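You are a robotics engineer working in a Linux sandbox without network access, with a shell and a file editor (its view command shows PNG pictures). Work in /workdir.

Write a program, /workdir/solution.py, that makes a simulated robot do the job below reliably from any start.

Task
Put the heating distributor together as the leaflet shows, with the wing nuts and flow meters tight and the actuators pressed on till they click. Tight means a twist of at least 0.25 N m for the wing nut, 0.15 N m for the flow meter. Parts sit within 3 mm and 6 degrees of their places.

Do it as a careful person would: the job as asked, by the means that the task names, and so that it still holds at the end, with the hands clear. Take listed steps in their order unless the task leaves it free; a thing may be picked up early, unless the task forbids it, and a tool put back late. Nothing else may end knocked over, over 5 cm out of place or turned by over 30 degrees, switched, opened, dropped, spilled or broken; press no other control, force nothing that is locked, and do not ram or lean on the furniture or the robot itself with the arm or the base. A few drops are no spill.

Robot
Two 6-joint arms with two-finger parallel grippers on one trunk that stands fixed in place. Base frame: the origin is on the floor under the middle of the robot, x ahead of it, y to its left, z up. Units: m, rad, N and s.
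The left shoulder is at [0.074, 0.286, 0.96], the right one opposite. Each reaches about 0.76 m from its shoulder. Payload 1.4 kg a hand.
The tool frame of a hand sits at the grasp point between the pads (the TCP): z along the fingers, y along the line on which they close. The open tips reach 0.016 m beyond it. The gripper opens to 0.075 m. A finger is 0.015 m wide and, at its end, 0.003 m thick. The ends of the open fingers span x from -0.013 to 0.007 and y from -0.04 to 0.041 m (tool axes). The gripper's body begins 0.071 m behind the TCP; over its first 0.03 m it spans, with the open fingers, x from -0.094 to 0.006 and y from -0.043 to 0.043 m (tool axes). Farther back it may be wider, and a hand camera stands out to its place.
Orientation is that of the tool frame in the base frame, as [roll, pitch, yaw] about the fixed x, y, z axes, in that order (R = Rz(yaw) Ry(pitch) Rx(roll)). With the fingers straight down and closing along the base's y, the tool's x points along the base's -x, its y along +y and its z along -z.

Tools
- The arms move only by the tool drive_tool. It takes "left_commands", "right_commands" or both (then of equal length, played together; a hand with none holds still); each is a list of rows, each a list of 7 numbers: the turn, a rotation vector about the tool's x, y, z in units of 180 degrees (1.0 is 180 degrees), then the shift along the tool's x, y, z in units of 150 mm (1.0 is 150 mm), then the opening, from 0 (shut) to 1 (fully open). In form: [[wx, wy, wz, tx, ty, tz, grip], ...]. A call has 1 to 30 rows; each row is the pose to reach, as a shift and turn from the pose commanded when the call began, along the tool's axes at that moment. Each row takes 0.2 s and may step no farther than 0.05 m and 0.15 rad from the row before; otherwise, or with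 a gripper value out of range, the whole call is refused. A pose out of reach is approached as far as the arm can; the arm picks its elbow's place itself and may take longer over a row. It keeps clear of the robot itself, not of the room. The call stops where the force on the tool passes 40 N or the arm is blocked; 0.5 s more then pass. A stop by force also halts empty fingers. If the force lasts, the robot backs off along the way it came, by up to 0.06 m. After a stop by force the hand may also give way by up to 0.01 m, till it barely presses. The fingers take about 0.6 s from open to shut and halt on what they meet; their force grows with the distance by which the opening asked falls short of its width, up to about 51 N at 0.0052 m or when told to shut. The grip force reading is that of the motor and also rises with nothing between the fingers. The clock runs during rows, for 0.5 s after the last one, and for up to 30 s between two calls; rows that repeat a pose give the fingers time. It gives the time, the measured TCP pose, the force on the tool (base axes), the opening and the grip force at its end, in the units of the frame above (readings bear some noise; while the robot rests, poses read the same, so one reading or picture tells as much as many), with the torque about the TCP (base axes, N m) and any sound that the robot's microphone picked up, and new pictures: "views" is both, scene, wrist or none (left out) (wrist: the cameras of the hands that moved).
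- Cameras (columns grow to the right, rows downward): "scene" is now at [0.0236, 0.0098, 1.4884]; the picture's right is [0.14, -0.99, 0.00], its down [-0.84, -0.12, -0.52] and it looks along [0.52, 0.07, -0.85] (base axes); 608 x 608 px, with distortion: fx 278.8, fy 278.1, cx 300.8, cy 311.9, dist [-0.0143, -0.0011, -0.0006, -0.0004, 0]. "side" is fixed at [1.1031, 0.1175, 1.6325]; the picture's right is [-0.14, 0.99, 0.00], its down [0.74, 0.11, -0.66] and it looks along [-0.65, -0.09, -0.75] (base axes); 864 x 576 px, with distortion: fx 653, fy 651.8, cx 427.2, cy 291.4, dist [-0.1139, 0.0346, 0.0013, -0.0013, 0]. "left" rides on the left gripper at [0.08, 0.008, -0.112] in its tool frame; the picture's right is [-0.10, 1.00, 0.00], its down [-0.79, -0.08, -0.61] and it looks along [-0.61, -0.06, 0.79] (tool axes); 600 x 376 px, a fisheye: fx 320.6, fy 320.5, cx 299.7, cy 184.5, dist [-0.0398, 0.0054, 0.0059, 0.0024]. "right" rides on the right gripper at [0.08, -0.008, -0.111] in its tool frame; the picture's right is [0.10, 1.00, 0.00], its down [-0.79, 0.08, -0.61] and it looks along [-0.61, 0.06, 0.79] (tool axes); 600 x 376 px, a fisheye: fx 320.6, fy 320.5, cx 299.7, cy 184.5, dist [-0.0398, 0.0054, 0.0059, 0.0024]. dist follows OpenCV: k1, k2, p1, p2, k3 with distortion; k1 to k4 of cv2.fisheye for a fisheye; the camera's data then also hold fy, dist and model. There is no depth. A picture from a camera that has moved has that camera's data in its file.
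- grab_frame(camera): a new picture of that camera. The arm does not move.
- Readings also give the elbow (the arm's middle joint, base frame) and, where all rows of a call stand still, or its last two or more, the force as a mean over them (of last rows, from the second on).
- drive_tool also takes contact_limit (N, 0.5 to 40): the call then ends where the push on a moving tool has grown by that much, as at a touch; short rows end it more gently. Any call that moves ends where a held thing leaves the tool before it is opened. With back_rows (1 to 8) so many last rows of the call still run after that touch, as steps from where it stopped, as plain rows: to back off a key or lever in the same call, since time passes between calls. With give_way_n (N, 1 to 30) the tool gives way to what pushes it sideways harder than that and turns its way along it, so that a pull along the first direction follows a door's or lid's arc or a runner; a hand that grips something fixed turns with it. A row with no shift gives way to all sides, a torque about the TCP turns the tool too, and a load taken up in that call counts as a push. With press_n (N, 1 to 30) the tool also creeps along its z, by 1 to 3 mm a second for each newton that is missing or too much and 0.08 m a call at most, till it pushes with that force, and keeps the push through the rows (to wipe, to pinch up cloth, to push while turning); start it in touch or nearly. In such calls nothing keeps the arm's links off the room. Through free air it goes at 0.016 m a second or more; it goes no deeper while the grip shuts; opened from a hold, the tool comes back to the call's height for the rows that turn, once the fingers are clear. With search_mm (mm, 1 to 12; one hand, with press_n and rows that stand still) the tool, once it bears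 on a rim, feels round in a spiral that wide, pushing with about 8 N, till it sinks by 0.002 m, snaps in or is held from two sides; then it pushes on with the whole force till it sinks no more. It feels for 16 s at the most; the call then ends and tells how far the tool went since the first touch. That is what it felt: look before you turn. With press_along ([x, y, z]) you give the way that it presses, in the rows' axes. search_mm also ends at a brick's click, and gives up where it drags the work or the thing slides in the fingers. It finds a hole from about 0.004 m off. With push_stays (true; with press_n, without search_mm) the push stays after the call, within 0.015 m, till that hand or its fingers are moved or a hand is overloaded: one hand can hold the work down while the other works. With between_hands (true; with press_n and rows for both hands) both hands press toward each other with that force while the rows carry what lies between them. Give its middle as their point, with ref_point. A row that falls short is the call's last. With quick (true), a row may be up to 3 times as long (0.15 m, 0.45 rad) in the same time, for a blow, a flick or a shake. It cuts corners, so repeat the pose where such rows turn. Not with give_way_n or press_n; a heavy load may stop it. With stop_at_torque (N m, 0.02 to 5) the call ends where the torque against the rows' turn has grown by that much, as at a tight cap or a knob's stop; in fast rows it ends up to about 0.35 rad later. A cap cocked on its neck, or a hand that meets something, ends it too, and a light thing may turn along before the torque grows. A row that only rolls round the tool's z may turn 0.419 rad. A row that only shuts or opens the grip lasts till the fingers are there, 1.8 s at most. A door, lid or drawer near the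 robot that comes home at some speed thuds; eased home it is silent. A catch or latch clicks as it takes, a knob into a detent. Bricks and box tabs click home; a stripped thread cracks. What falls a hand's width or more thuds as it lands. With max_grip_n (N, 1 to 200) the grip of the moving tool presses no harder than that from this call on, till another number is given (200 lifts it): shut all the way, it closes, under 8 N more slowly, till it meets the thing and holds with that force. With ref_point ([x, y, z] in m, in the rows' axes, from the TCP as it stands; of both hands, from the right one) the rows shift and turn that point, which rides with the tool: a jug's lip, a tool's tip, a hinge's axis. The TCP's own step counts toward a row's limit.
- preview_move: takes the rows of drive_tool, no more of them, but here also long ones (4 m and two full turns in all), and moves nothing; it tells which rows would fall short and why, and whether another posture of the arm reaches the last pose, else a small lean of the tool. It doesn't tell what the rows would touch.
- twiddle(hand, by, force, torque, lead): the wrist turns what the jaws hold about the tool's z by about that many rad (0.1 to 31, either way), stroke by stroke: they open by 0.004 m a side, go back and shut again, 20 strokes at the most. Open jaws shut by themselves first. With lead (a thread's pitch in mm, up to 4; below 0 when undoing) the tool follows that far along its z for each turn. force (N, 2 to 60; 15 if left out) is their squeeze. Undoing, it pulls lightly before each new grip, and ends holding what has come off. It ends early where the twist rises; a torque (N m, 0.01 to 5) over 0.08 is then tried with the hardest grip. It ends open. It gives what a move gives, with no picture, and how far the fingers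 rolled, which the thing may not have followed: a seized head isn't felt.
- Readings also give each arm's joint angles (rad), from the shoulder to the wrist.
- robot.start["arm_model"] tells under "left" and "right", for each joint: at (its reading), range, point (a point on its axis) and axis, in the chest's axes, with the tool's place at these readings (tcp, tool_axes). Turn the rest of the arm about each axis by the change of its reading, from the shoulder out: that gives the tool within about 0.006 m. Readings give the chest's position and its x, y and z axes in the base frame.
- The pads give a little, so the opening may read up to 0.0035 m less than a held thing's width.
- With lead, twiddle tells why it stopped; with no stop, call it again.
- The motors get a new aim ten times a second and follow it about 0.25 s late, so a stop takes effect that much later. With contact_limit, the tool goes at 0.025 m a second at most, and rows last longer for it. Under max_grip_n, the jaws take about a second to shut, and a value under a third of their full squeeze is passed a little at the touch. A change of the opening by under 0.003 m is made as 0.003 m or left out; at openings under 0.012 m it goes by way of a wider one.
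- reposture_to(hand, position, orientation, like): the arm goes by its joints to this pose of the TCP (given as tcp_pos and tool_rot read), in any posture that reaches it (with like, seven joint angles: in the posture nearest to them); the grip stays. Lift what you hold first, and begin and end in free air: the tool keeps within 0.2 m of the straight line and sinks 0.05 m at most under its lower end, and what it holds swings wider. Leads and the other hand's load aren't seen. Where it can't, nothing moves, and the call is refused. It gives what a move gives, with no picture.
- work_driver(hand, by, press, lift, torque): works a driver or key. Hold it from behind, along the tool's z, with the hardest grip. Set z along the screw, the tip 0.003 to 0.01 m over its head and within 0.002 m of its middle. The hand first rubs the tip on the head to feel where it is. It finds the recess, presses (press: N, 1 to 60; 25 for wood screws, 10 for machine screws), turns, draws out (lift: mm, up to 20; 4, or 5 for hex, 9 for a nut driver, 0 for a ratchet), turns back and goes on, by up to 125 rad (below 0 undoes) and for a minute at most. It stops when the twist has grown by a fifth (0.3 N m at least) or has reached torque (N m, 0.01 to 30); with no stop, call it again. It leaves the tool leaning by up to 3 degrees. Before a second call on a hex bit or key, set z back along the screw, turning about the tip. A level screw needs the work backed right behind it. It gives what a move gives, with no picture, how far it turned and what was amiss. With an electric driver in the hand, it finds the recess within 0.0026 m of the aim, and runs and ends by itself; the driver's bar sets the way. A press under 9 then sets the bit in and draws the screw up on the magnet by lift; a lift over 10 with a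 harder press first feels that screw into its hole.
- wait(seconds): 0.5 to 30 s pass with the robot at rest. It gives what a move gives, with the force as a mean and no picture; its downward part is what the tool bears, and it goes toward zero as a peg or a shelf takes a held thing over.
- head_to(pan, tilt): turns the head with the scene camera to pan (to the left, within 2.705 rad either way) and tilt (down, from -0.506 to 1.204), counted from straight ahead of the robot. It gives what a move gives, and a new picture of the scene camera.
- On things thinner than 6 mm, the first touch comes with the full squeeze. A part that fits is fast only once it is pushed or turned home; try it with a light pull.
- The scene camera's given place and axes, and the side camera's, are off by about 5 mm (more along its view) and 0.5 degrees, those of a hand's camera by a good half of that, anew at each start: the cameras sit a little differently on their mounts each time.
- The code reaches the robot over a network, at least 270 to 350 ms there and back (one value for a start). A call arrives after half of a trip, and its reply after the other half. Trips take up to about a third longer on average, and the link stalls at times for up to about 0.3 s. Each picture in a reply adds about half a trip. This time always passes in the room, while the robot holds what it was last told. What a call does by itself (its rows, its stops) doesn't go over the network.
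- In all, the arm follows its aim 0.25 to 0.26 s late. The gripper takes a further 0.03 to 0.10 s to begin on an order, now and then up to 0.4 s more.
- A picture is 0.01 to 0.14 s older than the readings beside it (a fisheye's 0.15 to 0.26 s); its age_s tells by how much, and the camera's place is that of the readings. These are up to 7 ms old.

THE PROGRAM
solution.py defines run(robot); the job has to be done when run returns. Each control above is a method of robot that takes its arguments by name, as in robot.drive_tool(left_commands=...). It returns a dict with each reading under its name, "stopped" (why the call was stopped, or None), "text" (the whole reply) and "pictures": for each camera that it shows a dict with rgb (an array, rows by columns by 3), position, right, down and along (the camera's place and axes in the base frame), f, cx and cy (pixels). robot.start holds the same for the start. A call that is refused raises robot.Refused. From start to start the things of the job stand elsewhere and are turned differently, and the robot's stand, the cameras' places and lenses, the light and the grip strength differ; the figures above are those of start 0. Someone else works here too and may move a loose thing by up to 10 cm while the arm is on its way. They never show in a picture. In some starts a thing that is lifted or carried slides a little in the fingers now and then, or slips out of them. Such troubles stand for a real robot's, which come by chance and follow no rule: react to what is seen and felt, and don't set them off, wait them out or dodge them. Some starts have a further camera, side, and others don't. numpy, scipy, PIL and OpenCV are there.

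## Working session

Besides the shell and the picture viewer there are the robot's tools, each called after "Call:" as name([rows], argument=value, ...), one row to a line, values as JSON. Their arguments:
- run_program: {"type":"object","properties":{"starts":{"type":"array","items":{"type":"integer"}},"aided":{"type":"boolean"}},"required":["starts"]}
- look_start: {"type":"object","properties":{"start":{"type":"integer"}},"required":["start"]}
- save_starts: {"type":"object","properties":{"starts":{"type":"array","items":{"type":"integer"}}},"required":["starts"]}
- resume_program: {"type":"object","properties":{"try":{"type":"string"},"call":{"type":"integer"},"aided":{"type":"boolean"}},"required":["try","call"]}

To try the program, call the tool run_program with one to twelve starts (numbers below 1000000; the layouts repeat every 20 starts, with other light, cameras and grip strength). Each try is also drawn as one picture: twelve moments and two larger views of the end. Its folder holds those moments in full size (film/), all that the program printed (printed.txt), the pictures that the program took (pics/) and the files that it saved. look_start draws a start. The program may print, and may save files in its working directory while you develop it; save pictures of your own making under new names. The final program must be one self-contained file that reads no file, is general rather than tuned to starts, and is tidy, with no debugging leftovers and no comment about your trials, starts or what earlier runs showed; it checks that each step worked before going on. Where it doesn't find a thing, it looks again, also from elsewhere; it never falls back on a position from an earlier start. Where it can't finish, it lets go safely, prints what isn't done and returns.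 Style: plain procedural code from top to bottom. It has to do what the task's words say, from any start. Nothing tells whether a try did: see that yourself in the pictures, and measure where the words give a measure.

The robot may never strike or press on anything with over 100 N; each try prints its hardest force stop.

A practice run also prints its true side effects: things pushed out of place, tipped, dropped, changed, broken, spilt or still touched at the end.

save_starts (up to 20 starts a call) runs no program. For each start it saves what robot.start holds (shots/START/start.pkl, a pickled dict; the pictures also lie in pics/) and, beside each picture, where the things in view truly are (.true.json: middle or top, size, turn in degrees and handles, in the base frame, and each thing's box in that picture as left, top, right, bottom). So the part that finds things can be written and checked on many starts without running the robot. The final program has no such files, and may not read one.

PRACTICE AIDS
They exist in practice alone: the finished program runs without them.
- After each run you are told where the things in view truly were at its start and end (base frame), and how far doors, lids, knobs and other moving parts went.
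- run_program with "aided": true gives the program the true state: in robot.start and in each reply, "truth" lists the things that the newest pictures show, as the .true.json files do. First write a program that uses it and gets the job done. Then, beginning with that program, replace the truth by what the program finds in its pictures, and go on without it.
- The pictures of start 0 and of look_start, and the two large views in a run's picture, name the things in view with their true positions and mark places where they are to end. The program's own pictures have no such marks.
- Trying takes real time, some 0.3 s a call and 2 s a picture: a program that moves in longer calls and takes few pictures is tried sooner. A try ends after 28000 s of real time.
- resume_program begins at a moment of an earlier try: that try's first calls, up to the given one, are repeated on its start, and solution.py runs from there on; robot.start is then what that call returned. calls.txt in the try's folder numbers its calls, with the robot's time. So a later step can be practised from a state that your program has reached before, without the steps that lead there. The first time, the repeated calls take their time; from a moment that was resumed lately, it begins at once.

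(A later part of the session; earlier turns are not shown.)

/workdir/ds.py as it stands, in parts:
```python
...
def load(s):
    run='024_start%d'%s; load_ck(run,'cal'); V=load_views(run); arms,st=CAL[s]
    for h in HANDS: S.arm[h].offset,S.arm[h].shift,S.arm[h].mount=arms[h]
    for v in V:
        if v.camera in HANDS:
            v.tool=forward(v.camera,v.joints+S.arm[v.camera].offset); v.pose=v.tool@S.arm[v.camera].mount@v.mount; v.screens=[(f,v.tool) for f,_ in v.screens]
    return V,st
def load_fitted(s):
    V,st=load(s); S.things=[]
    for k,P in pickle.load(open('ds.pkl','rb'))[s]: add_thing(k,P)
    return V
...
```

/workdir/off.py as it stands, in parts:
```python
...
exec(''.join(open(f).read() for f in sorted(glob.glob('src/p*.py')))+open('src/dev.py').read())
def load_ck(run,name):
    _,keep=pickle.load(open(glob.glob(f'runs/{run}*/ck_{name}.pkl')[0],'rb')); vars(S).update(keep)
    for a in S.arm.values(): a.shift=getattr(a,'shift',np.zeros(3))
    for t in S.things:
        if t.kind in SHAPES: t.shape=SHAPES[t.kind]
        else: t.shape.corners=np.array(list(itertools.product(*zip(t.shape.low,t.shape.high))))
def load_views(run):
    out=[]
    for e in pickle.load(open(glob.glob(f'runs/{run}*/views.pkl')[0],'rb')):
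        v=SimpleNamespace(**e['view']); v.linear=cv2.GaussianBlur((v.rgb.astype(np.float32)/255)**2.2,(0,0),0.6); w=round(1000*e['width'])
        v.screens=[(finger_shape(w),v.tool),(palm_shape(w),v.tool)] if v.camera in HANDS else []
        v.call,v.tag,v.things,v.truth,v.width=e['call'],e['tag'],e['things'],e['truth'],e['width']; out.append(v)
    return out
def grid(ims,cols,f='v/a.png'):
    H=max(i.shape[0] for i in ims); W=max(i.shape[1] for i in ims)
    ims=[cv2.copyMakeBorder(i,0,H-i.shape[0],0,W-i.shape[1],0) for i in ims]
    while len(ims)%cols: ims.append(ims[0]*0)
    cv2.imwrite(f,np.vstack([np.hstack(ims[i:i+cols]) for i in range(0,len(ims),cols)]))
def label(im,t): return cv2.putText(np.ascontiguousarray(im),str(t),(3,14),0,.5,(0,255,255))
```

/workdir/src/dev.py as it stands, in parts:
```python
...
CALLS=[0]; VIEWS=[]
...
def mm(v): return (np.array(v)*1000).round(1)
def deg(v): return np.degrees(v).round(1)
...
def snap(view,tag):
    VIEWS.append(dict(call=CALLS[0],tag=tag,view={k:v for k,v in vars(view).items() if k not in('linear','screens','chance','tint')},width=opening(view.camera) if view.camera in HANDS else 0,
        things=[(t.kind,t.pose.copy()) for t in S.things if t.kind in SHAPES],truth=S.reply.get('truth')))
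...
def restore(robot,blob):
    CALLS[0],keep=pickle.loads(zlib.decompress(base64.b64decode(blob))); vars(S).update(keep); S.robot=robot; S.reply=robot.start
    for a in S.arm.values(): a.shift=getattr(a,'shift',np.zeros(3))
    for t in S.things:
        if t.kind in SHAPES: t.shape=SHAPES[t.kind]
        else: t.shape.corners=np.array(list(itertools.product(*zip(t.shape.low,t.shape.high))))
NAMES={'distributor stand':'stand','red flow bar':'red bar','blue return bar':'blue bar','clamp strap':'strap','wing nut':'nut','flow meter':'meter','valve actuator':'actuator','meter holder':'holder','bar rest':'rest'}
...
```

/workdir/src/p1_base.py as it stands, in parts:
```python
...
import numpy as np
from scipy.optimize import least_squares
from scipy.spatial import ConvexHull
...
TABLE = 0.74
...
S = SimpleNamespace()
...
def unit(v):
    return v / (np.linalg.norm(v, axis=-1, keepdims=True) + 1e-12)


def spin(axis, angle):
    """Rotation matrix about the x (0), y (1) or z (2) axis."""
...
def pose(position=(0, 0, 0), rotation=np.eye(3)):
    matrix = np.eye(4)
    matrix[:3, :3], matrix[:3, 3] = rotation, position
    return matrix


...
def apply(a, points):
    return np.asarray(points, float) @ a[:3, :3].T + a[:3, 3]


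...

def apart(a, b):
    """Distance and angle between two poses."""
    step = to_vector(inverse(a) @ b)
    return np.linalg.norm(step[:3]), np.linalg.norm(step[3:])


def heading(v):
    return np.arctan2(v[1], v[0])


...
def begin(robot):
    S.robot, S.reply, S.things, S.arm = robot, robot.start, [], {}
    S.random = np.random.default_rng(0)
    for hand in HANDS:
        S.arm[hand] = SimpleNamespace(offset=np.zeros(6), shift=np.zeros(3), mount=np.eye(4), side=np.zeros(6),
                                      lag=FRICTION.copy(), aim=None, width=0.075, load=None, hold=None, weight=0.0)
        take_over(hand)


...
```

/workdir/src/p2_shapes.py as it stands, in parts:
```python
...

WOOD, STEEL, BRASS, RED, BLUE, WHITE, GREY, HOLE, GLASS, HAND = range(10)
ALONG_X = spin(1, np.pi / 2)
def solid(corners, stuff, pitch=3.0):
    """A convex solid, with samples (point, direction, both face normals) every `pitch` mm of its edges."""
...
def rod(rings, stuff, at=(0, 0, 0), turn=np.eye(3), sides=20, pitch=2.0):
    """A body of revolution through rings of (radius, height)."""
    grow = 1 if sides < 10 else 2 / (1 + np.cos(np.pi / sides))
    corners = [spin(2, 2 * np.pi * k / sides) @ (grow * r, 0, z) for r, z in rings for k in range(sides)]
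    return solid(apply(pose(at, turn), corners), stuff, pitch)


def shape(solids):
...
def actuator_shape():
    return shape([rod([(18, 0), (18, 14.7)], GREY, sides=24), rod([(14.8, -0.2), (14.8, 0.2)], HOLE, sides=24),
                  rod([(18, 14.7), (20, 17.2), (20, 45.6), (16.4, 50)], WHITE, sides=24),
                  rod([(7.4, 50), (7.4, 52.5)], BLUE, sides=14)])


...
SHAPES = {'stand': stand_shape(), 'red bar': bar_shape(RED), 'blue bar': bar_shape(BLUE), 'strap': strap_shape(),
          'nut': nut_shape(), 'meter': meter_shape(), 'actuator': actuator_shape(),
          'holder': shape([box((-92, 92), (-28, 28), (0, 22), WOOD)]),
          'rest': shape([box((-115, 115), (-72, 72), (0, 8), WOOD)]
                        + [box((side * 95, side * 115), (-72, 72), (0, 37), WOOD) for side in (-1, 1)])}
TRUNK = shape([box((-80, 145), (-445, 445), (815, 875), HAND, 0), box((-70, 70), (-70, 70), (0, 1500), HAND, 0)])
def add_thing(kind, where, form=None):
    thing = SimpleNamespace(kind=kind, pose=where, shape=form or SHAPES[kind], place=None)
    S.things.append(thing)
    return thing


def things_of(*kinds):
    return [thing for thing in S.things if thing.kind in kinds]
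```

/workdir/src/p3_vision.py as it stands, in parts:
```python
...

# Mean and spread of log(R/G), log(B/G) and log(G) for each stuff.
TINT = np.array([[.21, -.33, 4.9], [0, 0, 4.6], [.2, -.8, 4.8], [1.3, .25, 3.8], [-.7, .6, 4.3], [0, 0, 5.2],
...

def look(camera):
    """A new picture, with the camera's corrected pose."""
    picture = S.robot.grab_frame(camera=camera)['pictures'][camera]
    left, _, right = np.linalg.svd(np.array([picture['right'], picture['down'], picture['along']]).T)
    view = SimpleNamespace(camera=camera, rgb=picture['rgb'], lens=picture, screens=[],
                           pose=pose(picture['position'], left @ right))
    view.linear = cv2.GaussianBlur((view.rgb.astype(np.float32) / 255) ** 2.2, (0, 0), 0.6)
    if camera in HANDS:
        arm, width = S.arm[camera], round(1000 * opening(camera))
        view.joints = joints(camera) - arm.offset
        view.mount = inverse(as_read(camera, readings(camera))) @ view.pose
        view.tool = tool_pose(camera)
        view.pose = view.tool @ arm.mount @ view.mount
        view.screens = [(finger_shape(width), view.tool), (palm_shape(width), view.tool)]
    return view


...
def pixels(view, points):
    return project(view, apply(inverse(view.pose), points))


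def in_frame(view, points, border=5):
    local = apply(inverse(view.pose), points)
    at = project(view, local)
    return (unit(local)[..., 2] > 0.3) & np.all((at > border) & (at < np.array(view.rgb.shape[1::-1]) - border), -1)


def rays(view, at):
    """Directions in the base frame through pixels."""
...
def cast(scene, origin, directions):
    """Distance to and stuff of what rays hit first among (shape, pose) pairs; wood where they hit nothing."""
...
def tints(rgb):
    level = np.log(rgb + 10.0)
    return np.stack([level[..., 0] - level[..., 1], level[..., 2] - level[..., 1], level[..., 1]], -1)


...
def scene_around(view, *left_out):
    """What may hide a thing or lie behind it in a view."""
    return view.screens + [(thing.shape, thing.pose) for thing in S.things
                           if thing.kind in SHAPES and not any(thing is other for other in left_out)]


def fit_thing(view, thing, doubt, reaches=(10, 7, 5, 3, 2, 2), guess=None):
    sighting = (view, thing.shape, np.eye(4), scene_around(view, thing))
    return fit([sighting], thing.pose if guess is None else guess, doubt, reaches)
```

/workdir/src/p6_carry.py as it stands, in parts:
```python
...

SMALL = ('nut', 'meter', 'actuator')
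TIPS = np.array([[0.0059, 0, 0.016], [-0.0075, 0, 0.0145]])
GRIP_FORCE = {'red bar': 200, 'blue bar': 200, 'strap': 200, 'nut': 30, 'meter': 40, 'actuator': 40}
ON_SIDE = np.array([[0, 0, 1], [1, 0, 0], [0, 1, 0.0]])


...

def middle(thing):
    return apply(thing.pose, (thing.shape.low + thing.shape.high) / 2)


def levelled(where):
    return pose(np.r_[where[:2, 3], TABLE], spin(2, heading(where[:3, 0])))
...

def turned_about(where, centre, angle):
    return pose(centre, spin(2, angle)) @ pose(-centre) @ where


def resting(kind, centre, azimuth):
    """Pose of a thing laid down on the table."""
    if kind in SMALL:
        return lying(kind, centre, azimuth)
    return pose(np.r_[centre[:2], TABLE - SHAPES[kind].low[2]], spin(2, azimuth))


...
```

```bash
cd /workdir; cat > c8.py <<'EOF'
from ds import *
def wood(v):
    t=tints(v.rgb[::4,::4]).reshape(-1,3); t=t[(t[:,0]>.02)&(t[:,0]<.3)&(t[:,1]<-.14)&(t[:,1]>-.45)&(t[:,2]>4.1)]
    return np.median(t,0)
PX=[]
for s in STARTS:
    V=load_fitted(s); st=things_of('stand')[0].pose[:3,3]
    for v in V:
        if v.camera=='scene' or (v.tag=='cal' and v.call%3): continue
        T=tints(cv2.GaussianBlur(v.rgb.astype(np.float32),(0,0),.6))-wood(v); sc=[]
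        for t in S.things:
            if t.kind=='rest' or not in_frame(v,middle(t),10) or np.linalg.norm(middle(t)-v.pose[:3,3])>.45: continue
            f=fit_thing(v,t,[.003]*3+[.04]*3,(6,4,3,2))
            if f.share>.5 and f.hits>20: sc.append((t,f.pose))
        for t,P in sc:
            c=pixels(v,apply(P,t.shape.corners)); lo=np.maximum(c.min(0)-15,0).astype(int); hi=np.minimum(c.max(0)+15,[599,375]).astype(int)
            st_=2 if t.kind in SMALL else 3
            at=np.stack(np.meshgrid(np.arange(lo[0],hi[0],st_),np.arange(lo[1],hi[1],st_)),-1); r=rays(v,at.reshape(-1,2))
            d,k=cast([(t.shape,P)],v.pose[:3,3],r); d2,k2=cast(scene_around(v,t),v.pose[:3,3],r)
            lab=np.where(d2<d,np.where(k2==HAND,HAND,20),np.where(np.isfinite(d),k,11 if t.kind in SMALL+('strap',) else 20)).reshape(at.shape[:2]).astype(np.uint8)
            ok=(cv2.erode(lab,np.ones((3,3)))==cv2.dilate(lab,np.ones((3,3))))&(lab<20)
            PX.append((s,t.kind,np.c_[T[at[ok][:,1],at[ok][:,0]],lab[ok]]))
pickle.dump(PX,open('c8.pkl','wb'))
EOF
time python3 c8.py; cat > t.py <<'EOF'
from off import *
PX=pickle.load(open('c8.pkl','rb')); N='WOOD STEEL BRASS RED BLUE WHITE GREY HOLE GLASS HAND x TABLE'.split()
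ims=[]
for k in range(12):
  for kinds in([('nut',),('strap',),('red bar','blue bar'),('stand',)] if k==1 else [('meter',),('red bar','stand')] if k==3 else [SHAPES]):
    A=np.vstack([p[p[:,3]==k,:3] for s,kk,p in PX if kk in kinds])
    if not len(A): continue
    print(N[k],list(kinds)[0],len(A),*[np.percentile(A[:,j],[5,25,50,75,95]).round(2) for j in range(3)])
    h1=np.histogram2d(A[:,1],A[:,0],100,[[-1,1],[-1,1.5]])[0]; h2=np.histogram2d(A[:,2],A[:,1],100,[[-2,1],[-1,1]])[0]
    im=np.hstack([np.log1p(h1)/np.log1p(h1).max(),np.log1p(h2)/np.log1p(h2).max()]); im=cv2.applyColorMap((im*255).astype(np.uint8),cv2.COLORMAP_TURBO)
    ims.append(label(cv2.resize(im,None,fx=1.5,fy=1.5),N[k]+' '+list(kinds)[0]))
grid(ims,4)
EOF
python3 t.py
```

```text
WOOD stand 62454 [-0.05 -0.03 -0.01  0.01  0.04] [-0.07 -0.02  0.01  0.04  0.08] [-0.39 -0.08  0.04  0.13  0.28]
STEEL nut 6700 [-0.19 -0.17 -0.16 -0.13 -0.09] [0.15 0.21 0.23 0.25 0.27] [-0.66 -0.44 -0.29 -0.12  0.47]
STEEL strap 24715 [-0.19 -0.17 -0.16 -0.15 -0.12] [0.2  0.22 0.24 0.25 0.27] [-0.53 -0.35 -0.23 -0.06  0.45]
STEEL red bar 16541 [-0.18 -0.15 -0.12 -0.08 -0.02] [0.06 0.16 0.21 0.24 0.28] [-0.42 -0.23 -0.1   0.1   0.49]
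STEEL stand 70173 [-0.18 -0.15 -0.11 -0.07  0.06] [0.09 0.17 0.21 0.24 0.33] [-0.68 -0.46 -0.32 -0.18  0.16]
BRASS stand 12861 [-0.03  0.03  0.06  0.11  0.19] [-0.58 -0.42 -0.35 -0.3  -0.14] [-0.84 -0.51 -0.32 -0.08  0.4 ]
RED meter 10952 [0.55 0.83 0.95 1.04 1.11] [0.2  0.27 0.29 0.31 0.35] [-1.25 -1.02 -0.85 -0.66 -0.27]
RED red bar 59762 [0.39 0.94 1.   1.03 1.07] [0.23 0.28 0.3  0.32 0.35] [-1.15 -1.02 -0.95 -0.86 -0.25]
BLUE stand 75021 [-0.74 -0.7  -0.67 -0.63 -0.25] [0.45 0.78 0.8  0.82 0.84] [-0.66 -0.54 -0.47 -0.4   0.08]
WHITE stand 25716 [-0.17 -0.16 -0.14 -0.13 -0.1 ] [0.17 0.2  0.22 0.23 0.24] [0.1  0.41 0.57 0.66 0.77]
GREY stand 7543 [-0.21 -0.2  -0.18 -0.17 -0.12] [0.21 0.25 0.26 0.27 0.29] [-0.35 -0.05  0.14  0.26  0.43]
HOLE stand 1515 [-0.21 -0.19 -0.16 -0.14 -0.07] [0.16 0.21 0.24 0.26 0.28] [-1.34 -0.95 -0.51 -0.15  0.43]
GLASS stand 8439 [-0.15 -0.13 -0.11 -0.02  0.19] [0.14 0.17 0.19 0.21 0.24] [-0.26  0.    0.13  0.24  0.47]
HAND stand 340493 [-0.18 -0.15 -0.13 -0.09  0.01] [0.02 0.18 0.22 0.24 0.26] [-1.1  -0.8  -0.59 -0.34  0.3 ]
TABLE stand 516211 [-0.1  -0.03 -0.    0.01  0.05] [-0.07 -0.02  0.01  0.04  0.16] [-0.5  -0.17 -0.04  0.07  0.21]
real	0m26.334s
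user	0m50.094s
sys	0m0.248s
```

```bash
cd /workdir; cat > t.py <<'EOF'
from ds import *
def wood(v):
    t=tints(v.rgb[::4,::4]).reshape(-1,3); t=t[(t[:,0]>.02)&(t[:,0]<.3)&(t[:,1]<-.14)&(t[:,1]>-.45)&(t[:,2]>4.1)]
    return np.median(t,0)
ims=[]
for s in (108,112):
    V=load_fitted(s); v=V[2]
    T=tints(cv2.GaussianBlur(v.rgb.astype(np.float32),(0,0),.6))-wood(v)
    g=np.stack(np.meshgrid(np.arange(.85,.15,-.0016),np.arange(.62,-.55,-.0016),[TABLE],indexing='ij'),-1)[:,:,0]; at=pixels(v,g).astype(np.float32)
    ims+=[cv2.remap(v.rgb[:,:,::-1],at,None,1),cv2.remap(np.clip(128+np.stack([T[...,1]*500,T[...,2]*60,T[...,0]*900],-1),0,255).astype(np.uint8),at,None,1)]
    for t in V[2].truth:
        if t['name'] in('meter holder','bar rest','distributor leaflet') or t['name'] not in NAMES and t['centre'][1]>-.6: print(s,t['name'],t['centre'],t['size'],t['yaw'],t['foot_top_z'])
grid(ims,2)
EOF
python3 t.py
```

```text
108 thumb screw [0.45, -0.545, 0.762] [0.02, 0.02, 0.031] -90.0 [0.747, 0.778]
108 thumb screw [0.45, -0.587, 0.762] [0.02, 0.02, 0.031] -90.0 [0.747, 0.778]
112 thumb screw [0.35, -0.471, 0.762] [0.02, 0.02, 0.031] -90.0 [0.747, 0.778]
112 blanking plug [0.35, -0.527, 0.748] [0.017, 0.052, 0.017] -90.0 [0.74, 0.757]
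```

View /workdir/v/a.png

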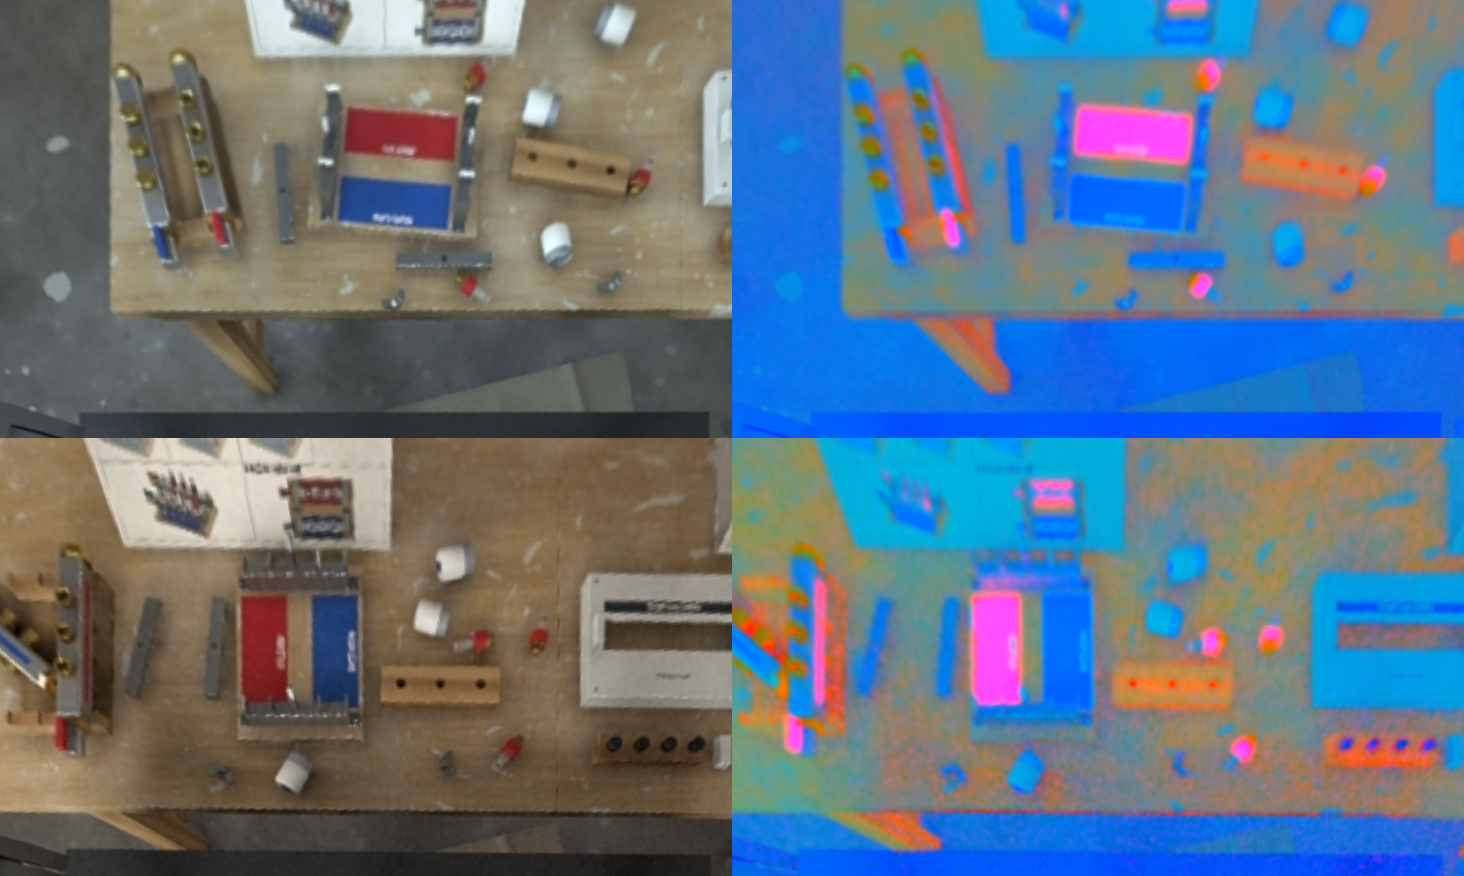

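```bash
cd /workdir; python3 - <<'EOF'
p='src/p2_shapes.py'; s=open(p).read()
s=s.replace("WOOD, STEEL, BRASS, RED, BLUE, WHITE, GREY, HOLE, GLASS, HAND = range(10)","WOOD, STEEL, BRASS, RED, BLUE, WHITE, GREY, BEECH, GLASS, HAND = range(10)")
s=s.replace(" rod([(14.8, -0.2), (14.8, 0.2)], HOLE, sides=24),\n                 ","\n                 ")
s=s.replace("(0, 22), WOOD)","(0, 22), BEECH)").replace("(0, 8), WOOD)","(0, 8), BEECH)").replace("(0, 37), WOOD) for side in (-1, 1)])}","(0, 37), BEECH) for side in (-1, 1)]),\n          'leaflet': shape([solid([(x, y, z) for x in (-215, 215) for y, z in ((0, 0), (175, 255), (195, 255), (195, 0))], WHITE, 10)])}")
open(p,'w').write(s)
p='src/p3_vision.py'; s=open(p).read()
a=s.index("# Mean and spread"); b=s.index("def look(")
s=s[:a]+'''# Mean and spread of log(R/G), log(B/G) and log(G) for each stuff, counted from the table's wood.
TINT = np.array([[0, 0, -.05], [-.15, .23, -.25], [.07, -.35, -.3], [.9, .28, -.85], [-.64, .76, -.45], [-.14, .215, .57],
                 [-.18, .26, .05], [.11, -.07, -.1], [-.09, .19, .12], [-.14, .22, -.6]], np.float32)
SPREAD = np.array([[.04, .055, .3], [.045, .055, .35], [.08, .1, .5], [.22, .12, .5], [.15, .15, .4], [.04, .05, .2],
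                   [.04, .05, .27], [.04, .055, .35], [.08, .06, .25], [.045, .055, .35]], np.float32)


'''+s[b:]
open(p,'w').write(s)
p='e1.py'; s=open(p).read()
import re
s=re.sub(r"add_thing\('leaflet',flat,.*","add_thing('leaflet',flat@pose((0,-.095,0)))",s)
open(p,'w').write(s)
EOF
cat > src/p3b_match.py <<'EOF'
# ---------------------------------------------------------------- searching a picture for a shape

def matches(view):
    """How well each stuff explains each pixel, from 0 to 1."""
    if view.match is None:
        tint = tints(255 * view.linear ** (1 / 2.2))
        sample = tint[::4, ::4].reshape(-1, 3)
        woody = sample[(np.abs(sample - [0.14, -0.28, 4.8]) < [0.13, 0.14, 0.7]).all(1)]
        if len(woody) > 1200 or view.camera not in S.balance:
            S.balance[view.camera] = np.median(np.vstack([woody, [0.12, -0.22, 4.8]]), 0).astype(np.float32)
        tint -= S.balance[view.camera]
        misfit = np.array([np.square((tint - mean) / spread) @ np.ones(3, np.float32) for mean, spread in zip(TINT, SPREAD)])
        view.match = np.exp((misfit.min(0) - misfit) / 4)
    return view.match


def rendered(view, scene):
    """Where the scene covers the picture, and with which stuff."""
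    rows, columns = view.rgb.shape[:2]
    at = np.stack(np.meshgrid(np.arange(0.5, columns, 2), np.arange(0.5, rows, 2)), -1)
    depth, stuff = cast(scene, view.pose[:3, 3], rays(view, at.reshape(-1, 2)))
    return [a.reshape(at.shape[:2]).repeat(2, 0).repeat(2, 1)[:rows, :columns] for a in (np.isfinite(depth), stuff)]


def gains(view, *left_out):
    """How much better each stuff explains each pixel than the things known so far do."""
    covered, stuff = rendered(view, scene_around(view, *left_out))
    gain = matches(view) - np.take_along_axis(matches(view), stuff[None], 0)
    gain[:, covered] = np.where(stuff[covered] == HAND, 0, np.maximum(gain[:, covered], 0))
    return np.pad(gain[:, 1:-1, 1:-1], ((0, 0), (1, 1), (1, 1)))


def template(view, form, where):
    """Points on a shape and just round it as the camera sees it, with their stuffs and weights."""
    eye, corners = view.pose[:3, 3], apply(where, form.corners)
    ahead = corners.mean(0) - eye
    across = unit(np.cross(ahead, where[:3, np.argmax(form.high - form.low)] + 0.01 * Z))
    axes = np.array([across, unit(np.cross(ahead, across))])
    flat = (corners - eye) @ axes.T * (ahead @ ahead / np.maximum((corners - eye) @ ahead, 0.3 * ahead @ ahead))[:, None]
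    pitch = np.sqrt(np.prod(np.ptp(flat, axis=0)) / 500)
    grid = np.stack(np.meshgrid(*[np.arange(low - 3 * pitch, high + 3 * pitch, pitch)
                                  for low, high in zip(flat.min(0), flat.max(0))]), -1)
    directions = unit(ahead + grid.reshape(-1, 2) @ axes)
    depth, stuff = cast([(form, where)], eye, directions)
    spread = cv2.dilate(stuff.reshape(grid.shape[:2]).astype(np.uint8), np.ones((5, 5))).ravel()
    inside, ring = stuff != WOOD, (stuff == WOOD) & (spread != WOOD)
    stuff = np.where(inside, stuff, spread)
    weight = inside / np.sqrt(np.bincount(stuff[inside], minlength=len(TINT)) + 1)[stuff]
    weight = 0.6 * weight / weight.sum() - 0.4 * ring / ring.sum()
    points = eye + directions * np.where(np.isfinite(depth), depth, ahead @ ahead / (directions @ ahead))[:, None]
    return points[weight != 0], stuff[weight != 0], weight[weight != 0]


def slide(view, gain, form, guess, reach, count):
    """The best score, at most 1, of a pose slid over the table by up to `reach`, and that pose."""
    points, stuff, weight = template(view, form, guess)
    at = pixels(view, points)
    flow = np.stack([(pixels(view, points + 0.001 * axis) - at) / 0.001 for axis in (X, Y)])
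    steps = np.linspace(-reach, reach, count) if count > 1 else np.zeros(1)
    shifts = np.stack(np.meshgrid(steps, steps), -1).reshape(-1, 2)
    column, row = np.moveaxis(np.rint(at + np.tensordot(shifts, flow, 1)).astype(int), -1, 0)
    scores = gain[stuff, row.clip(0, gain.shape[1] - 1), column.clip(0, gain.shape[2] - 1)] @ weight
    return scores.max(), pose(np.r_[shifts[scores.argmax()], 0]) @ guess


def search(view, gain, form, guesses, reach, turn):
    """The best (score, pose) near guesses that lie `turn` apart in heading."""
    stride = 0.3 * np.sort(form.high - form.low)[1]
    found = [slide(view, gain, form, guess, reach, 2 * int(reach / stride + 0.99) + 1) for guess in guesses]
    for keep, part in ((3, 1 / 3), (1, 1 / 9)):
        found = [slide(view, gain, form, turned_about(where, centre_of(form, where), k * part * turn), 3 * part * stride, 7)
                 for _, where in sorted(found, key=lambda pair: -pair[0])[:keep] for k in (-1, 0, 1)]
    return max(found, key=lambda pair: pair[0])


EOF
python3 - <<'EOF'
p='/workdir/src/p6_carry.py'; s=open(p).read()
a=s.index("def turned_about"); b=s.index("def resting")
t=s[a:b]; s=s[:a]+s[b:]
s=s.replace('''def middle(thing):
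    return apply(thing.pose, (thing.shape.low + thing.shape.high) / 2)


''','')
open(p,'w').write(s)
p='/workdir/src/p1_base.py'; s=open(p).read()
s=s.replace("def apart(a, b):",t+"def apart(a, b):")
s=s.replace("S.robot, S.reply, S.things, S.arm = robot, robot.start, [], {}","S.robot, S.reply, S.things, S.arm, S.balance = robot, robot.start, [], {}, {}")
open(p,'w').write(s)
p='/workdir/src/p2_shapes.py'; s=open(p).read()
s=s.rstrip()+'''


def centre_of(form, where):
    return apply(where, (form.low + form.high) / 2)


def middle(thing):
    return centre_of(thing.shape, thing.pose)


'''
open(p,'w').write(s)
p='/workdir/src/p3_vision.py'; s=open(p).read()
s=s.replace("lens=picture, screens=[],","lens=picture, screens=[], match=None,")
open(p,'w').write(s)
p='/workdir/off.py'; s=open(p).read()
s=s.replace("v.call,v.tag,","v.match=None; v.call,v.tag,").replace("def load_ck","S.balance={}\ndef load_ck")
open(p,'w').write(s)
p='/workdir/src/dev.py'; s=open(p).read()
s=s.replace("'chance','tint'","'match'").replace("CALLS[0],keep=pickle.loads","S.balance={}; CALLS[0],keep=pickle.loads")
open(p,'w').write(s)
EOF
cat > t.py <<'EOF'
from ds import *
ims=[]
for s in (108,119,110,107):
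    V=load_fitted(s); v=V[2]; t=time.time(); m=matches(v); print(time.time()-t)
    col=np.array([[90,130,160],[90,90,90],[0,220,255],[0,0,255],[255,0,0],[255,255,255],[200,150,150],[0,110,255],[200,255,200],[30,30,30]],np.uint8)
    ims.append(cv2.resize(col[m.argmax(0)][190:440,100:560],None,fx=1.6,fy=1.6,interpolation=0))
grid(ims,2)
EOF
python3 t.py
```

```text
0.07203531265258789
0.04140305519104004
0.040163278579711914
0.0418546199798584
```

View /workdir/v/a.png

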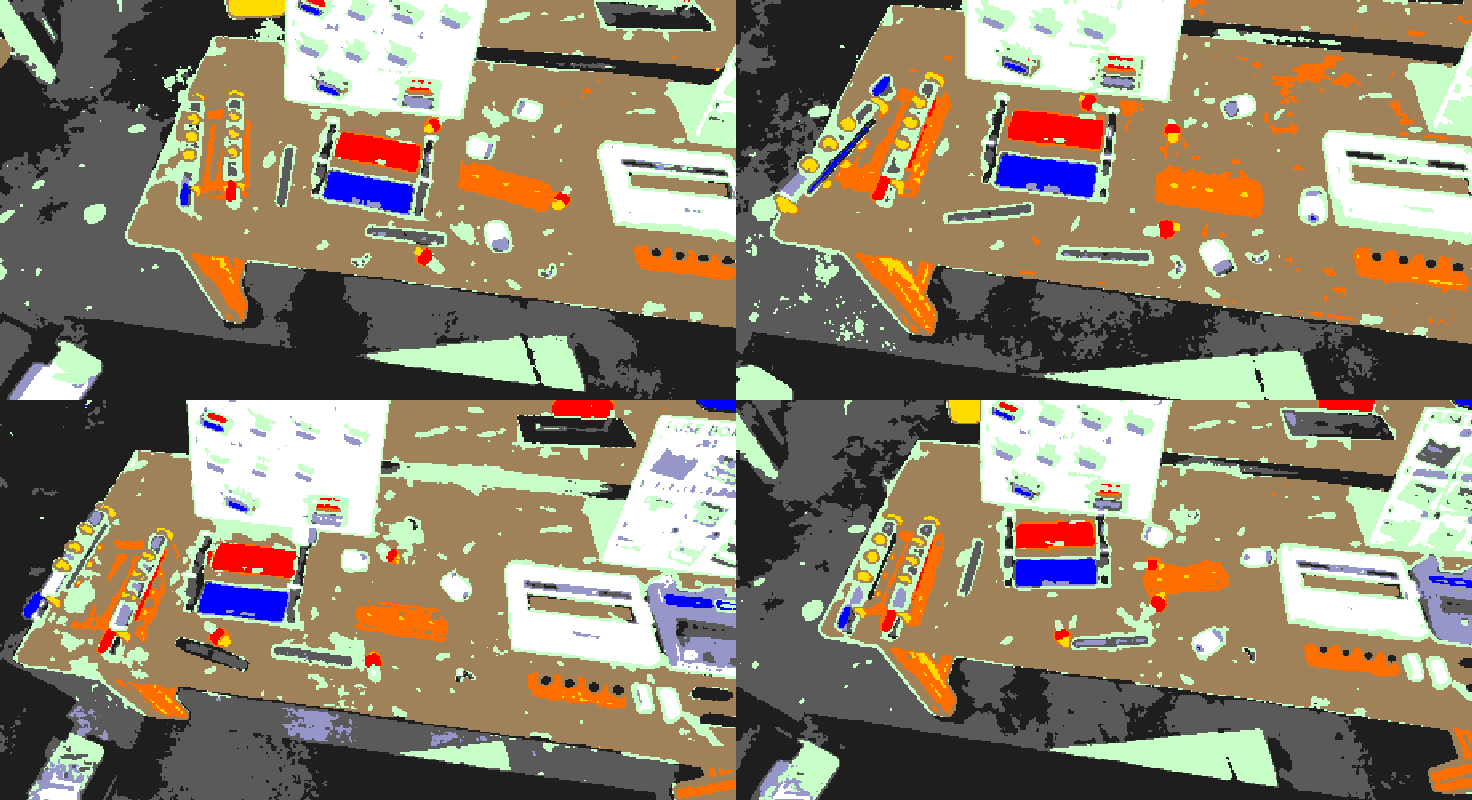

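```bash
cd /workdir; ls src; tail -5 src/p3b_match.py
python3 - <<'EOF'
from ds import *
for s in STARTS:
    V=load_fitted(s)
    print(s,[(t.kind[:4],mm(t.pose[2,3]-TABLE),deg(np.arcsin(t.pose[2,0])),deg(np.arctan2(t.pose[2,1],t.pose[2,2]))) for t in things_of('red bar','blue bar')],[(t['centre'][2],t['tilt']) for t in V[2].truth if 'blue' in t['name']])
EOF
```

```text
dev.py
p1_base.py
p2_shapes.py
p3_vision.py
p3b_match.py
p4_plan.py
p5_calib.py
p6_carry.py
p7_skills.py
p8_screw.py
        found = [slide(view, gain, form, turned_about(where, centre_of(form, where), k * part * turn), 3 * part * stride, 7)
                 for _, where in sorted(found, key=lambda pair: -pair[0])[:keep] for k in (-1, 0, 1)]
    return max(found, key=lambda pair: pair[0])


100 [('red ', np.float64(54.3), np.float64(0.4), np.float64(0.6)), ('blue', np.float64(52.0), np.float64(-0.1), np.float64(-0.1))] [(0.788, 0)]
102 [('red ', np.float64(49.6), np.float64(0.3), np.float64(-1.5)), ('blue', np.float64(48.2), np.float64(-0.0), np.float64(0.5))] [(0.788, 0)]
104 [('red ', np.float64(52.2), np.float64(0.3), np.float64(1.1)), ('blue', np.float64(50.2), np.float64(-0.2), np.float64(0.0))] [(0.788, 0)]
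107 [('red ', np.float64(51.4), np.float64(-0.7), np.float64(0.2)), ('blue', np.float64(52.0), np.float64(-0.0), np.float64(-0.0))] [(0.788, 0)]
108 [('red ', np.float64(49.0), np.float64(-0.2), np.float64(-2.3)), ('blue', np.float64(48.9), np.float64(-0.3), np.float64(-0.1))] [(0.788, 0)]
110 [('red ', np.float64(50.8), np.float64(0.2), np.float64(0.0)), ('blue', np.float64(40.3), np.float64(-0.4), np.float64(-0.6))] [(0.778, 0)]
112 [('red ', np.float64(50.9), np.float64(-0.1), np.float64(0.9)), ('blue', np.float64(30.5), np.float64(2.6), np.float64(-92.8))] [(0.76, 93)]
115 [('red ', np.float64(52.6), np.float64(-0.1), np.float64(0.2)), ('blue', np.float64(25.6), np.float64(-1.6), np.float64(-81.5))] [(0.765, 73)]
116 [('red ', np.float64(51.9), np.float64(0.8), np.float64(-0.3)), ('blue', np.float64(50.5), np.float64(-0.3), np.float64(0.3))] [(0.788, 0)]
119 [('red ', np.float64(48.6), np.float64(0.1), np.float64(0.3)), ('blue', np.float64(42.5), np.float64(-3.4), np.float64(-0.3))] [(0.782, 3)]
```

```bash
cd /workdir; cat > src/p3c_find.py <<'EOF'
# ---------------------------------------------------------------- finding things

ON_SIDE = np.array([[0, 0, 1], [1, 0, 0], [0, 1, 0.0]])
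BARS, SMALL = ('red bar', 'blue bar'), ('nut', 'meter', 'actuator')
# For each kind: how many there are, the stuff and size of the patch that marks one, and how far off its middle may be.
KINDS = {'stand': (1, BLUE, 0.03, 0.07), 'leaflet': (1, WHITE, 0.09, 0.12), 'red bar': (1, BRASS, 0.03, 0.08),
         'blue bar': (1, BRASS, 0.03, 0.08), 'rest': (1, BEECH, 0.05, 0.06), 'holder': (1, BEECH, 0.03, 0.035),
         'strap': (2, STEEL, 0.015, 0.05), 'actuator': (3, WHITE, 0.013, 0.015), 'meter': (3, RED, 0.008, 0.014),
         'nut': (2, STEEL, 0.008, 0.012)}
CELL = 0.003
GROUND = np.stack(np.meshgrid(np.arange(0.1, 0.95, CELL), np.arange(-0.7, 1.0, CELL), [TABLE], indexing='ij'), -1)[:, :, 0]


def postures(kind):
    """The ways in which a thing comes to rest, the usual one first: rotations and heights of its origin."""
    high = SHAPES[kind].high
    if kind in BARS:
        return [(np.eye(3), 0.047), (spin(0, np.pi / 2), 0.023), (spin(0, -np.pi / 2), 0.023)]
    if kind in SMALL:
        return [(ON_SIDE, high[1]), (np.eye(3), 0), (spin(0, np.pi), high[2])][:2 if kind == 'meter' else 3]
    if kind == 'strap':
        return [(np.eye(3), 0), (spin(1, np.pi), high[2]), (spin(1, np.pi / 2), high[0])]
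    return [(np.eye(3), 0)]


def laid(kind, centre, azimuth, posture=0, level=TABLE):
    """Pose of a thing at rest with its middle over a point."""
    rotation, height = postures(kind)[posture]
    rotation = spin(2, azimuth) @ rotation
    return pose(np.r_[(centre - centre_of(SHAPES[kind], pose(rotation=rotation)))[:2], level + height], rotation)


def from_above(view, picture, height=0.0):
    """A picture laid out over the cells of the ground."""
    points = GROUND + Z * height
    return cv2.remap(picture, pixels(view, points).astype(np.float32), None, cv2.INTER_LINEAR) * in_frame(view, points, 1)


def on_map(cells, points):
    index = np.rint((points[..., :2] - GROUND[0, 0, :2]) / CELL).astype(int).clip(0, np.array(cells.shape) - 1)
    return cells[index[..., 0], index[..., 1]]


def patches(view, gain, kind, count):
    """Where patches of a kind's stuff and size lie on the table, the clearest first."""
    _, stuff, size, _ = KINDS[kind]
    above = from_above(view, gain[stuff].clip(0, 1), min(0.1, SHAPES[kind].high[2]) / 2)
    clear = ndimage.gaussian_filter(above, size / CELL) - ndimage.gaussian_filter(above, 2.5 * size / CELL)
    peaks = (clear == ndimage.maximum_filter(clear, int(3 * size / CELL))) & (clear > 0.01) & S.area
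    return GROUND[peaks][np.argsort(-clear[peaks])[:count]]


def match_at(view, gain, kind, centre, reach, ways=(0,)):
    """The best (score, pose) of a kind near a point, in any heading."""
    count = 36 if kind in BARS + ('strap', 'leaflet') else 18
    guesses = [laid(kind, centre, 2 * np.pi * k / count, posture) for k in range(count) for posture in ways]
    return search(view, gain, SHAPES[kind], guesses, reach, 2 * np.pi / count)
EOF
sed -i 's/^from scipy.optimize/from scipy import ndimage\nfrom scipy.optimize/' src/p1_base.py
python3 - <<'EOF'
p='/workdir/src/p6_carry.py'; s=open(p).read()
s=s.replace("SMALL = ('nut', 'meter', 'actuator')\n","").replace("ON_SIDE = np.array([[0, 0, 1], [1, 0, 0], [0, 1, 0.0]])\n","")
open(p,'w').write(s)
EOF
cat > d1.py <<'EOF'
from ds import *
for s in STARTS:
    V=load_fitted(s); true=S.things; S.things=[]; v=V[2]; S.area=(GROUND[...,0]>.17)&(GROUND[...,0]<.9); t0=time.time()
    for kind,(n,_,_,reach) in KINDS.items():
        g=gains(v); F=sorted([match_at(v,g,kind,p,reach,range(3) if kind in BARS else (0,)) for p in patches(v,g,kind,n+(6 if kind in('nut','strap') else 1))],key=lambda f:-f[0]); out=[]; got=[]
        for sc,P in F:
            c=centre_of(SHAPES[kind],P)
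            if any(np.linalg.norm(c-o)<.025 for o in got): continue
            got.append(c)
            t=min([t for t in true if t.kind==kind],key=lambda t:np.linalg.norm(middle(t)-c),default=None)
            if t is None: out.append('%.2f'%sc); add_thing(kind,P); break
            d=np.linalg.norm((middle(t)-c)[:2]); ax=2 if kind in SMALL else 0
            a=deg(np.arccos(np.clip(t.pose[:3,ax]@P[:3,ax],-1,1)))
            out.append('%.2f:%.0f/%.0f'%(sc,d*1000,a) if d<.03 else '(%.2f)'%sc)
            if len(got)<=n: add_thing(kind,P)
            if len(got)>n: break
        print(kind[:4],*out,end=' | ')
    print(s,'%.1f s'%(time.time()-t0))
EOF
python3 d1.py
```

```text
stan 0.79:3/1 (0.20) | leaf 0.36 | red  (0.31) (0.10) | blue (0.30) (0.09) | rest (0.28) (0.16) | hold 0.35 | stra 0.80:6/9 0.77:2/7 (0.33) | actu 0.77:9/4 0.73:11/13 0.71:3/6 (0.41) | mete 0.69:5/2 0.59:4/3 0.50:2/3 (0.36) | nut (0.55) (0.53) (0.51) | 100 4.1 s
stan 0.76:3/1 (0.17) | leaf 0.43 | red  0.48:3/0 (0.31) | blue (0.31) (0.24) | rest (0.29) (0.12) | hold 0.44 | stra 0.86:1/172 0.78:3/5 (0.49) | actu 0.63:2/20 0.55:5/2 0.53:5/2 (0.38) | mete 0.65:4/4 0.57:4/1 0.57:2/2 (0.34) | nut 0.61:5/1 (0.49) (0.45) | 102 3.9 s
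stan 0.65:7/4 (0.17) | leaf 0.45 | red  0.48:14/1 (0.29) | blue (0.30) (0.22) | rest (0.27) (0.11) | hold 0.42 | stra 0.87:10/178 0.74:10/173 (0.32) | actu 0.67:14/2 0.66:12/12 0.60:7/7 (0.41) | mete 0.67:8/2 0.64:14/2 0.62:13/6 (0.17) | nut 0.60:10/1 (0.49) (0.49) | 104 3.9 s
stan 0.73:19/2 (0.24) | leaf 0.37 | red  0.40:13/1 (0.29) | blue (0.32) (0.10) | rest (0.22) (0.13) | hold 0.38 | stra 0.71:12/6 0.70:14/7 (0.51) | actu 0.68:17/1 0.65:21/1 0.62:19/1 (0.34) | mete 0.69:15/2 0.47:20/4 0.36:13/10 (0.13) | nut 0.57:14/5 (0.47) 0.47:27/6 | 107 4.1 s
stan 0.81:8/1 (0.26) | leaf 0.33 | red  (0.30) (0.13) | blue (0.25) (0.10) | rest (0.32) (0.15) | hold 0.36 | stra 0.69:7/6 (0.49) (0.42) | actu 0.80:5/2 0.72:9/4 0.49:9/16 (0.46) | mete 0.64:4/4 0.54:9/1 0.46:7/5 (0.39) | nut (0.54) (0.51) (0.47) | 108 4.2 s
stan 0.75:9/0 (0.29) | leaf 0.50 | red  (0.31) (0.24) | blue (0.25) (0.25) | rest (0.16) (0.11) | hold 0.37 | stra 0.72:9/8 0.65:6/160 (0.53) | actu 0.61:12/18 0.48:6/13 (0.39) (0.33) | mete 0.53:11/8 0.47:10/9 0.46:15/8 (0.37) | nut (0.49) (0.46) 0.45:11/4 | 110 4.2 s
stan 0.74:2/3 (0.33) | leaf 0.73 | red  (0.26) (0.24) | blue 0.30:20/3 (0.20) | rest (0.31) (0.11) | hold 0.42 | stra 0.71:3/173 0.68:8/174 (0.52) | actu 0.67:4/7 0.62:5/7 0.58:2/6 (0.39) | mete 0.59:1/2 0.53:7/2 0.43:6/7 (0.39) | nut (0.47) (0.44) (0.41) | 112 4.1 s
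stan 0.74:2/0 (0.11) | leaf 0.36 | red  (0.21) (0.15) | blue (0.20) (0.13) | rest (0.28) (0.19) | hold 0.47 | stra 0.76:2/170 0.73:5/174 (0.50) | actu 0.77:3/4 0.76:5/4 0.73:2/10 (0.31) | mete 0.64:2/2 0.56:2/6 (0.39) 0.38:5/7 | nut (0.46) (0.44) (0.43) | 115 4.2 s
stan 0.66:11/0 (0.15) | leaf 0.36 | red  0.54:17/1 (0.33) | blue (0.33) (0.32) | rest (0.20) (0.14) | hold 0.29 | stra 0.75:8/8 0.62:7/9 (0.51) | actu 0.73:9/86 0.54:12/2 0.48:10/7 (0.39) | mete 0.61:8/89 0.55:12/3 0.48:4/1 (0.14) | nut (0.48) (0.46) 0.43:13/3 | 116 4.0 s
stan 0.75:12/1 (0.14) | leaf 0.32 | red  (0.30) (0.11) | blue (0.30) (0.12) | rest (0.32) (0.12) | hold 0.43 | stra 0.80:8/11 (0.38) (0.33) | actu 0.78:7/2 0.77:8/11 0.69:11/2 (0.42) | mete 0.65:7/4 0.57:17/5 0.54:11/2 (0.36) | nut (0.57) (0.49) (0.49) | 119 3.9 s
```

```bash
cd /workdir; cat > t.py <<'EOF'
from ds import *
for s in (100,108,119):
    V=load_fitted(s); true=S.things; S.things=[]; v=V[2]; S.area=(GROUND[...,0]>.17)&(GROUND[...,0]<.9); g=gains(v)
    for t in true:
        if t.kind in BARS+('strap',):
            print(s,t.kind,middle(t)[:2],'true score',round(slide(v,g,t.shape,t.pose,.012,9)[0],2),'from true seed',round(match_at(v,g,t.kind,middle(t),.05)[0],2),patches(v,g,t.kind,3)[:,:2].ravel())
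            print([round(float(slide(v,g,t.shape,turned_about(t.pose,middle(t),a),.012,13)[0]),2) for a in np.arange(-.2,.21,.05)])
EOF
python3 t.py
```

```text
100 red bar [0.4665 0.3454] true score 0.55 from true seed 0.56 [ 0.259  0.26   0.496 -0.211  0.397  0.368]
[0.16, 0.21, 0.31, 0.45, 0.56, 0.48, 0.35, 0.23, 0.16]
100 blue bar [0.4885 0.4344] true score 0.52 from true seed 0.56 [ 0.259  0.26   0.496 -0.211  0.397  0.368]
[0.25, 0.29, 0.36, 0.47, 0.55, 0.43, 0.33, 0.24, 0.16]
100 strap [0.4654 0.2375] true score 0.76 from true seed 0.79 [0.622 0.35  0.646 0.44  0.271 0.209]
[0.32, 0.42, 0.56, 0.68, 0.75, 0.65, 0.52, 0.41, 0.31]
100 strap [0.3975 0.0241] true score 0.74 from true seed 0.77 [0.622 0.35  0.646 0.44  0.271 0.209]
[0.36, 0.47, 0.58, 0.7, 0.76, 0.73, 0.59, 0.46, 0.34]
108 red bar [0.5694 0.2865] true score 0.33 from true seed 0.32 [ 0.304  0.227  0.541 -0.382  0.244 -0.7  ]
[0.05, 0.1, 0.17, 0.25, 0.32, 0.28, 0.19, 0.13, 0.12]
108 blue bar [0.5491 0.3729] true score 0.4 from true seed 0.4 [ 0.304  0.227  0.541 -0.382  0.244 -0.7  ]
[0.09, 0.15, 0.22, 0.3, 0.4, 0.35, 0.25, 0.18, 0.14]
108 strap [0.5398 0.1738] true score 0.73 from true seed 0.73 [0.535 0.281 0.511 0.368 0.31  0.17 ]
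[0.33, 0.42, 0.55, 0.68, 0.72, 0.62, 0.5, 0.38, 0.25]
108 strap [ 0.4316 -0.0845] true score 0.68 from true seed 0.68 [0.535 0.281 0.511 0.368 0.31  0.17 ]
[0.35, 0.45, 0.56, 0.65, 0.69, 0.67, 0.61, 0.5, 0.4]
119 red bar [0.5597 0.3647] true score 0.38 from true seed 0.4 [ 0.301  0.299  0.535 -0.16   0.505  0.344]
[0.12, 0.2, 0.25, 0.34, 0.39, 0.27, 0.16, 0.13, 0.1]
119 blue bar [0.5275 0.4889] true score 0.5 from true seed 0.5 [ 0.301  0.299  0.535 -0.16   0.505  0.344]
[0.21, 0.26, 0.32, 0.43, 0.51, 0.45, 0.36, 0.25, 0.16]
119 strap [0.4458 0.1943] true score 0.8 from true seed 0.81 [ 0.52   0.389  0.79  -0.001  0.754 -0.232]
[0.37, 0.51, 0.6, 0.73, 0.8, 0.72, 0.6, 0.48, 0.36]
119 strap [ 0.394  -0.0075] true score 0.79 from true seed 0.8 [ 0.52   0.389  0.79  -0.001  0.754 -0.232]
[0.39, 0.51, 0.63, 0.75, 0.79, 0.67, 0.52, 0.39, 0.28]
```

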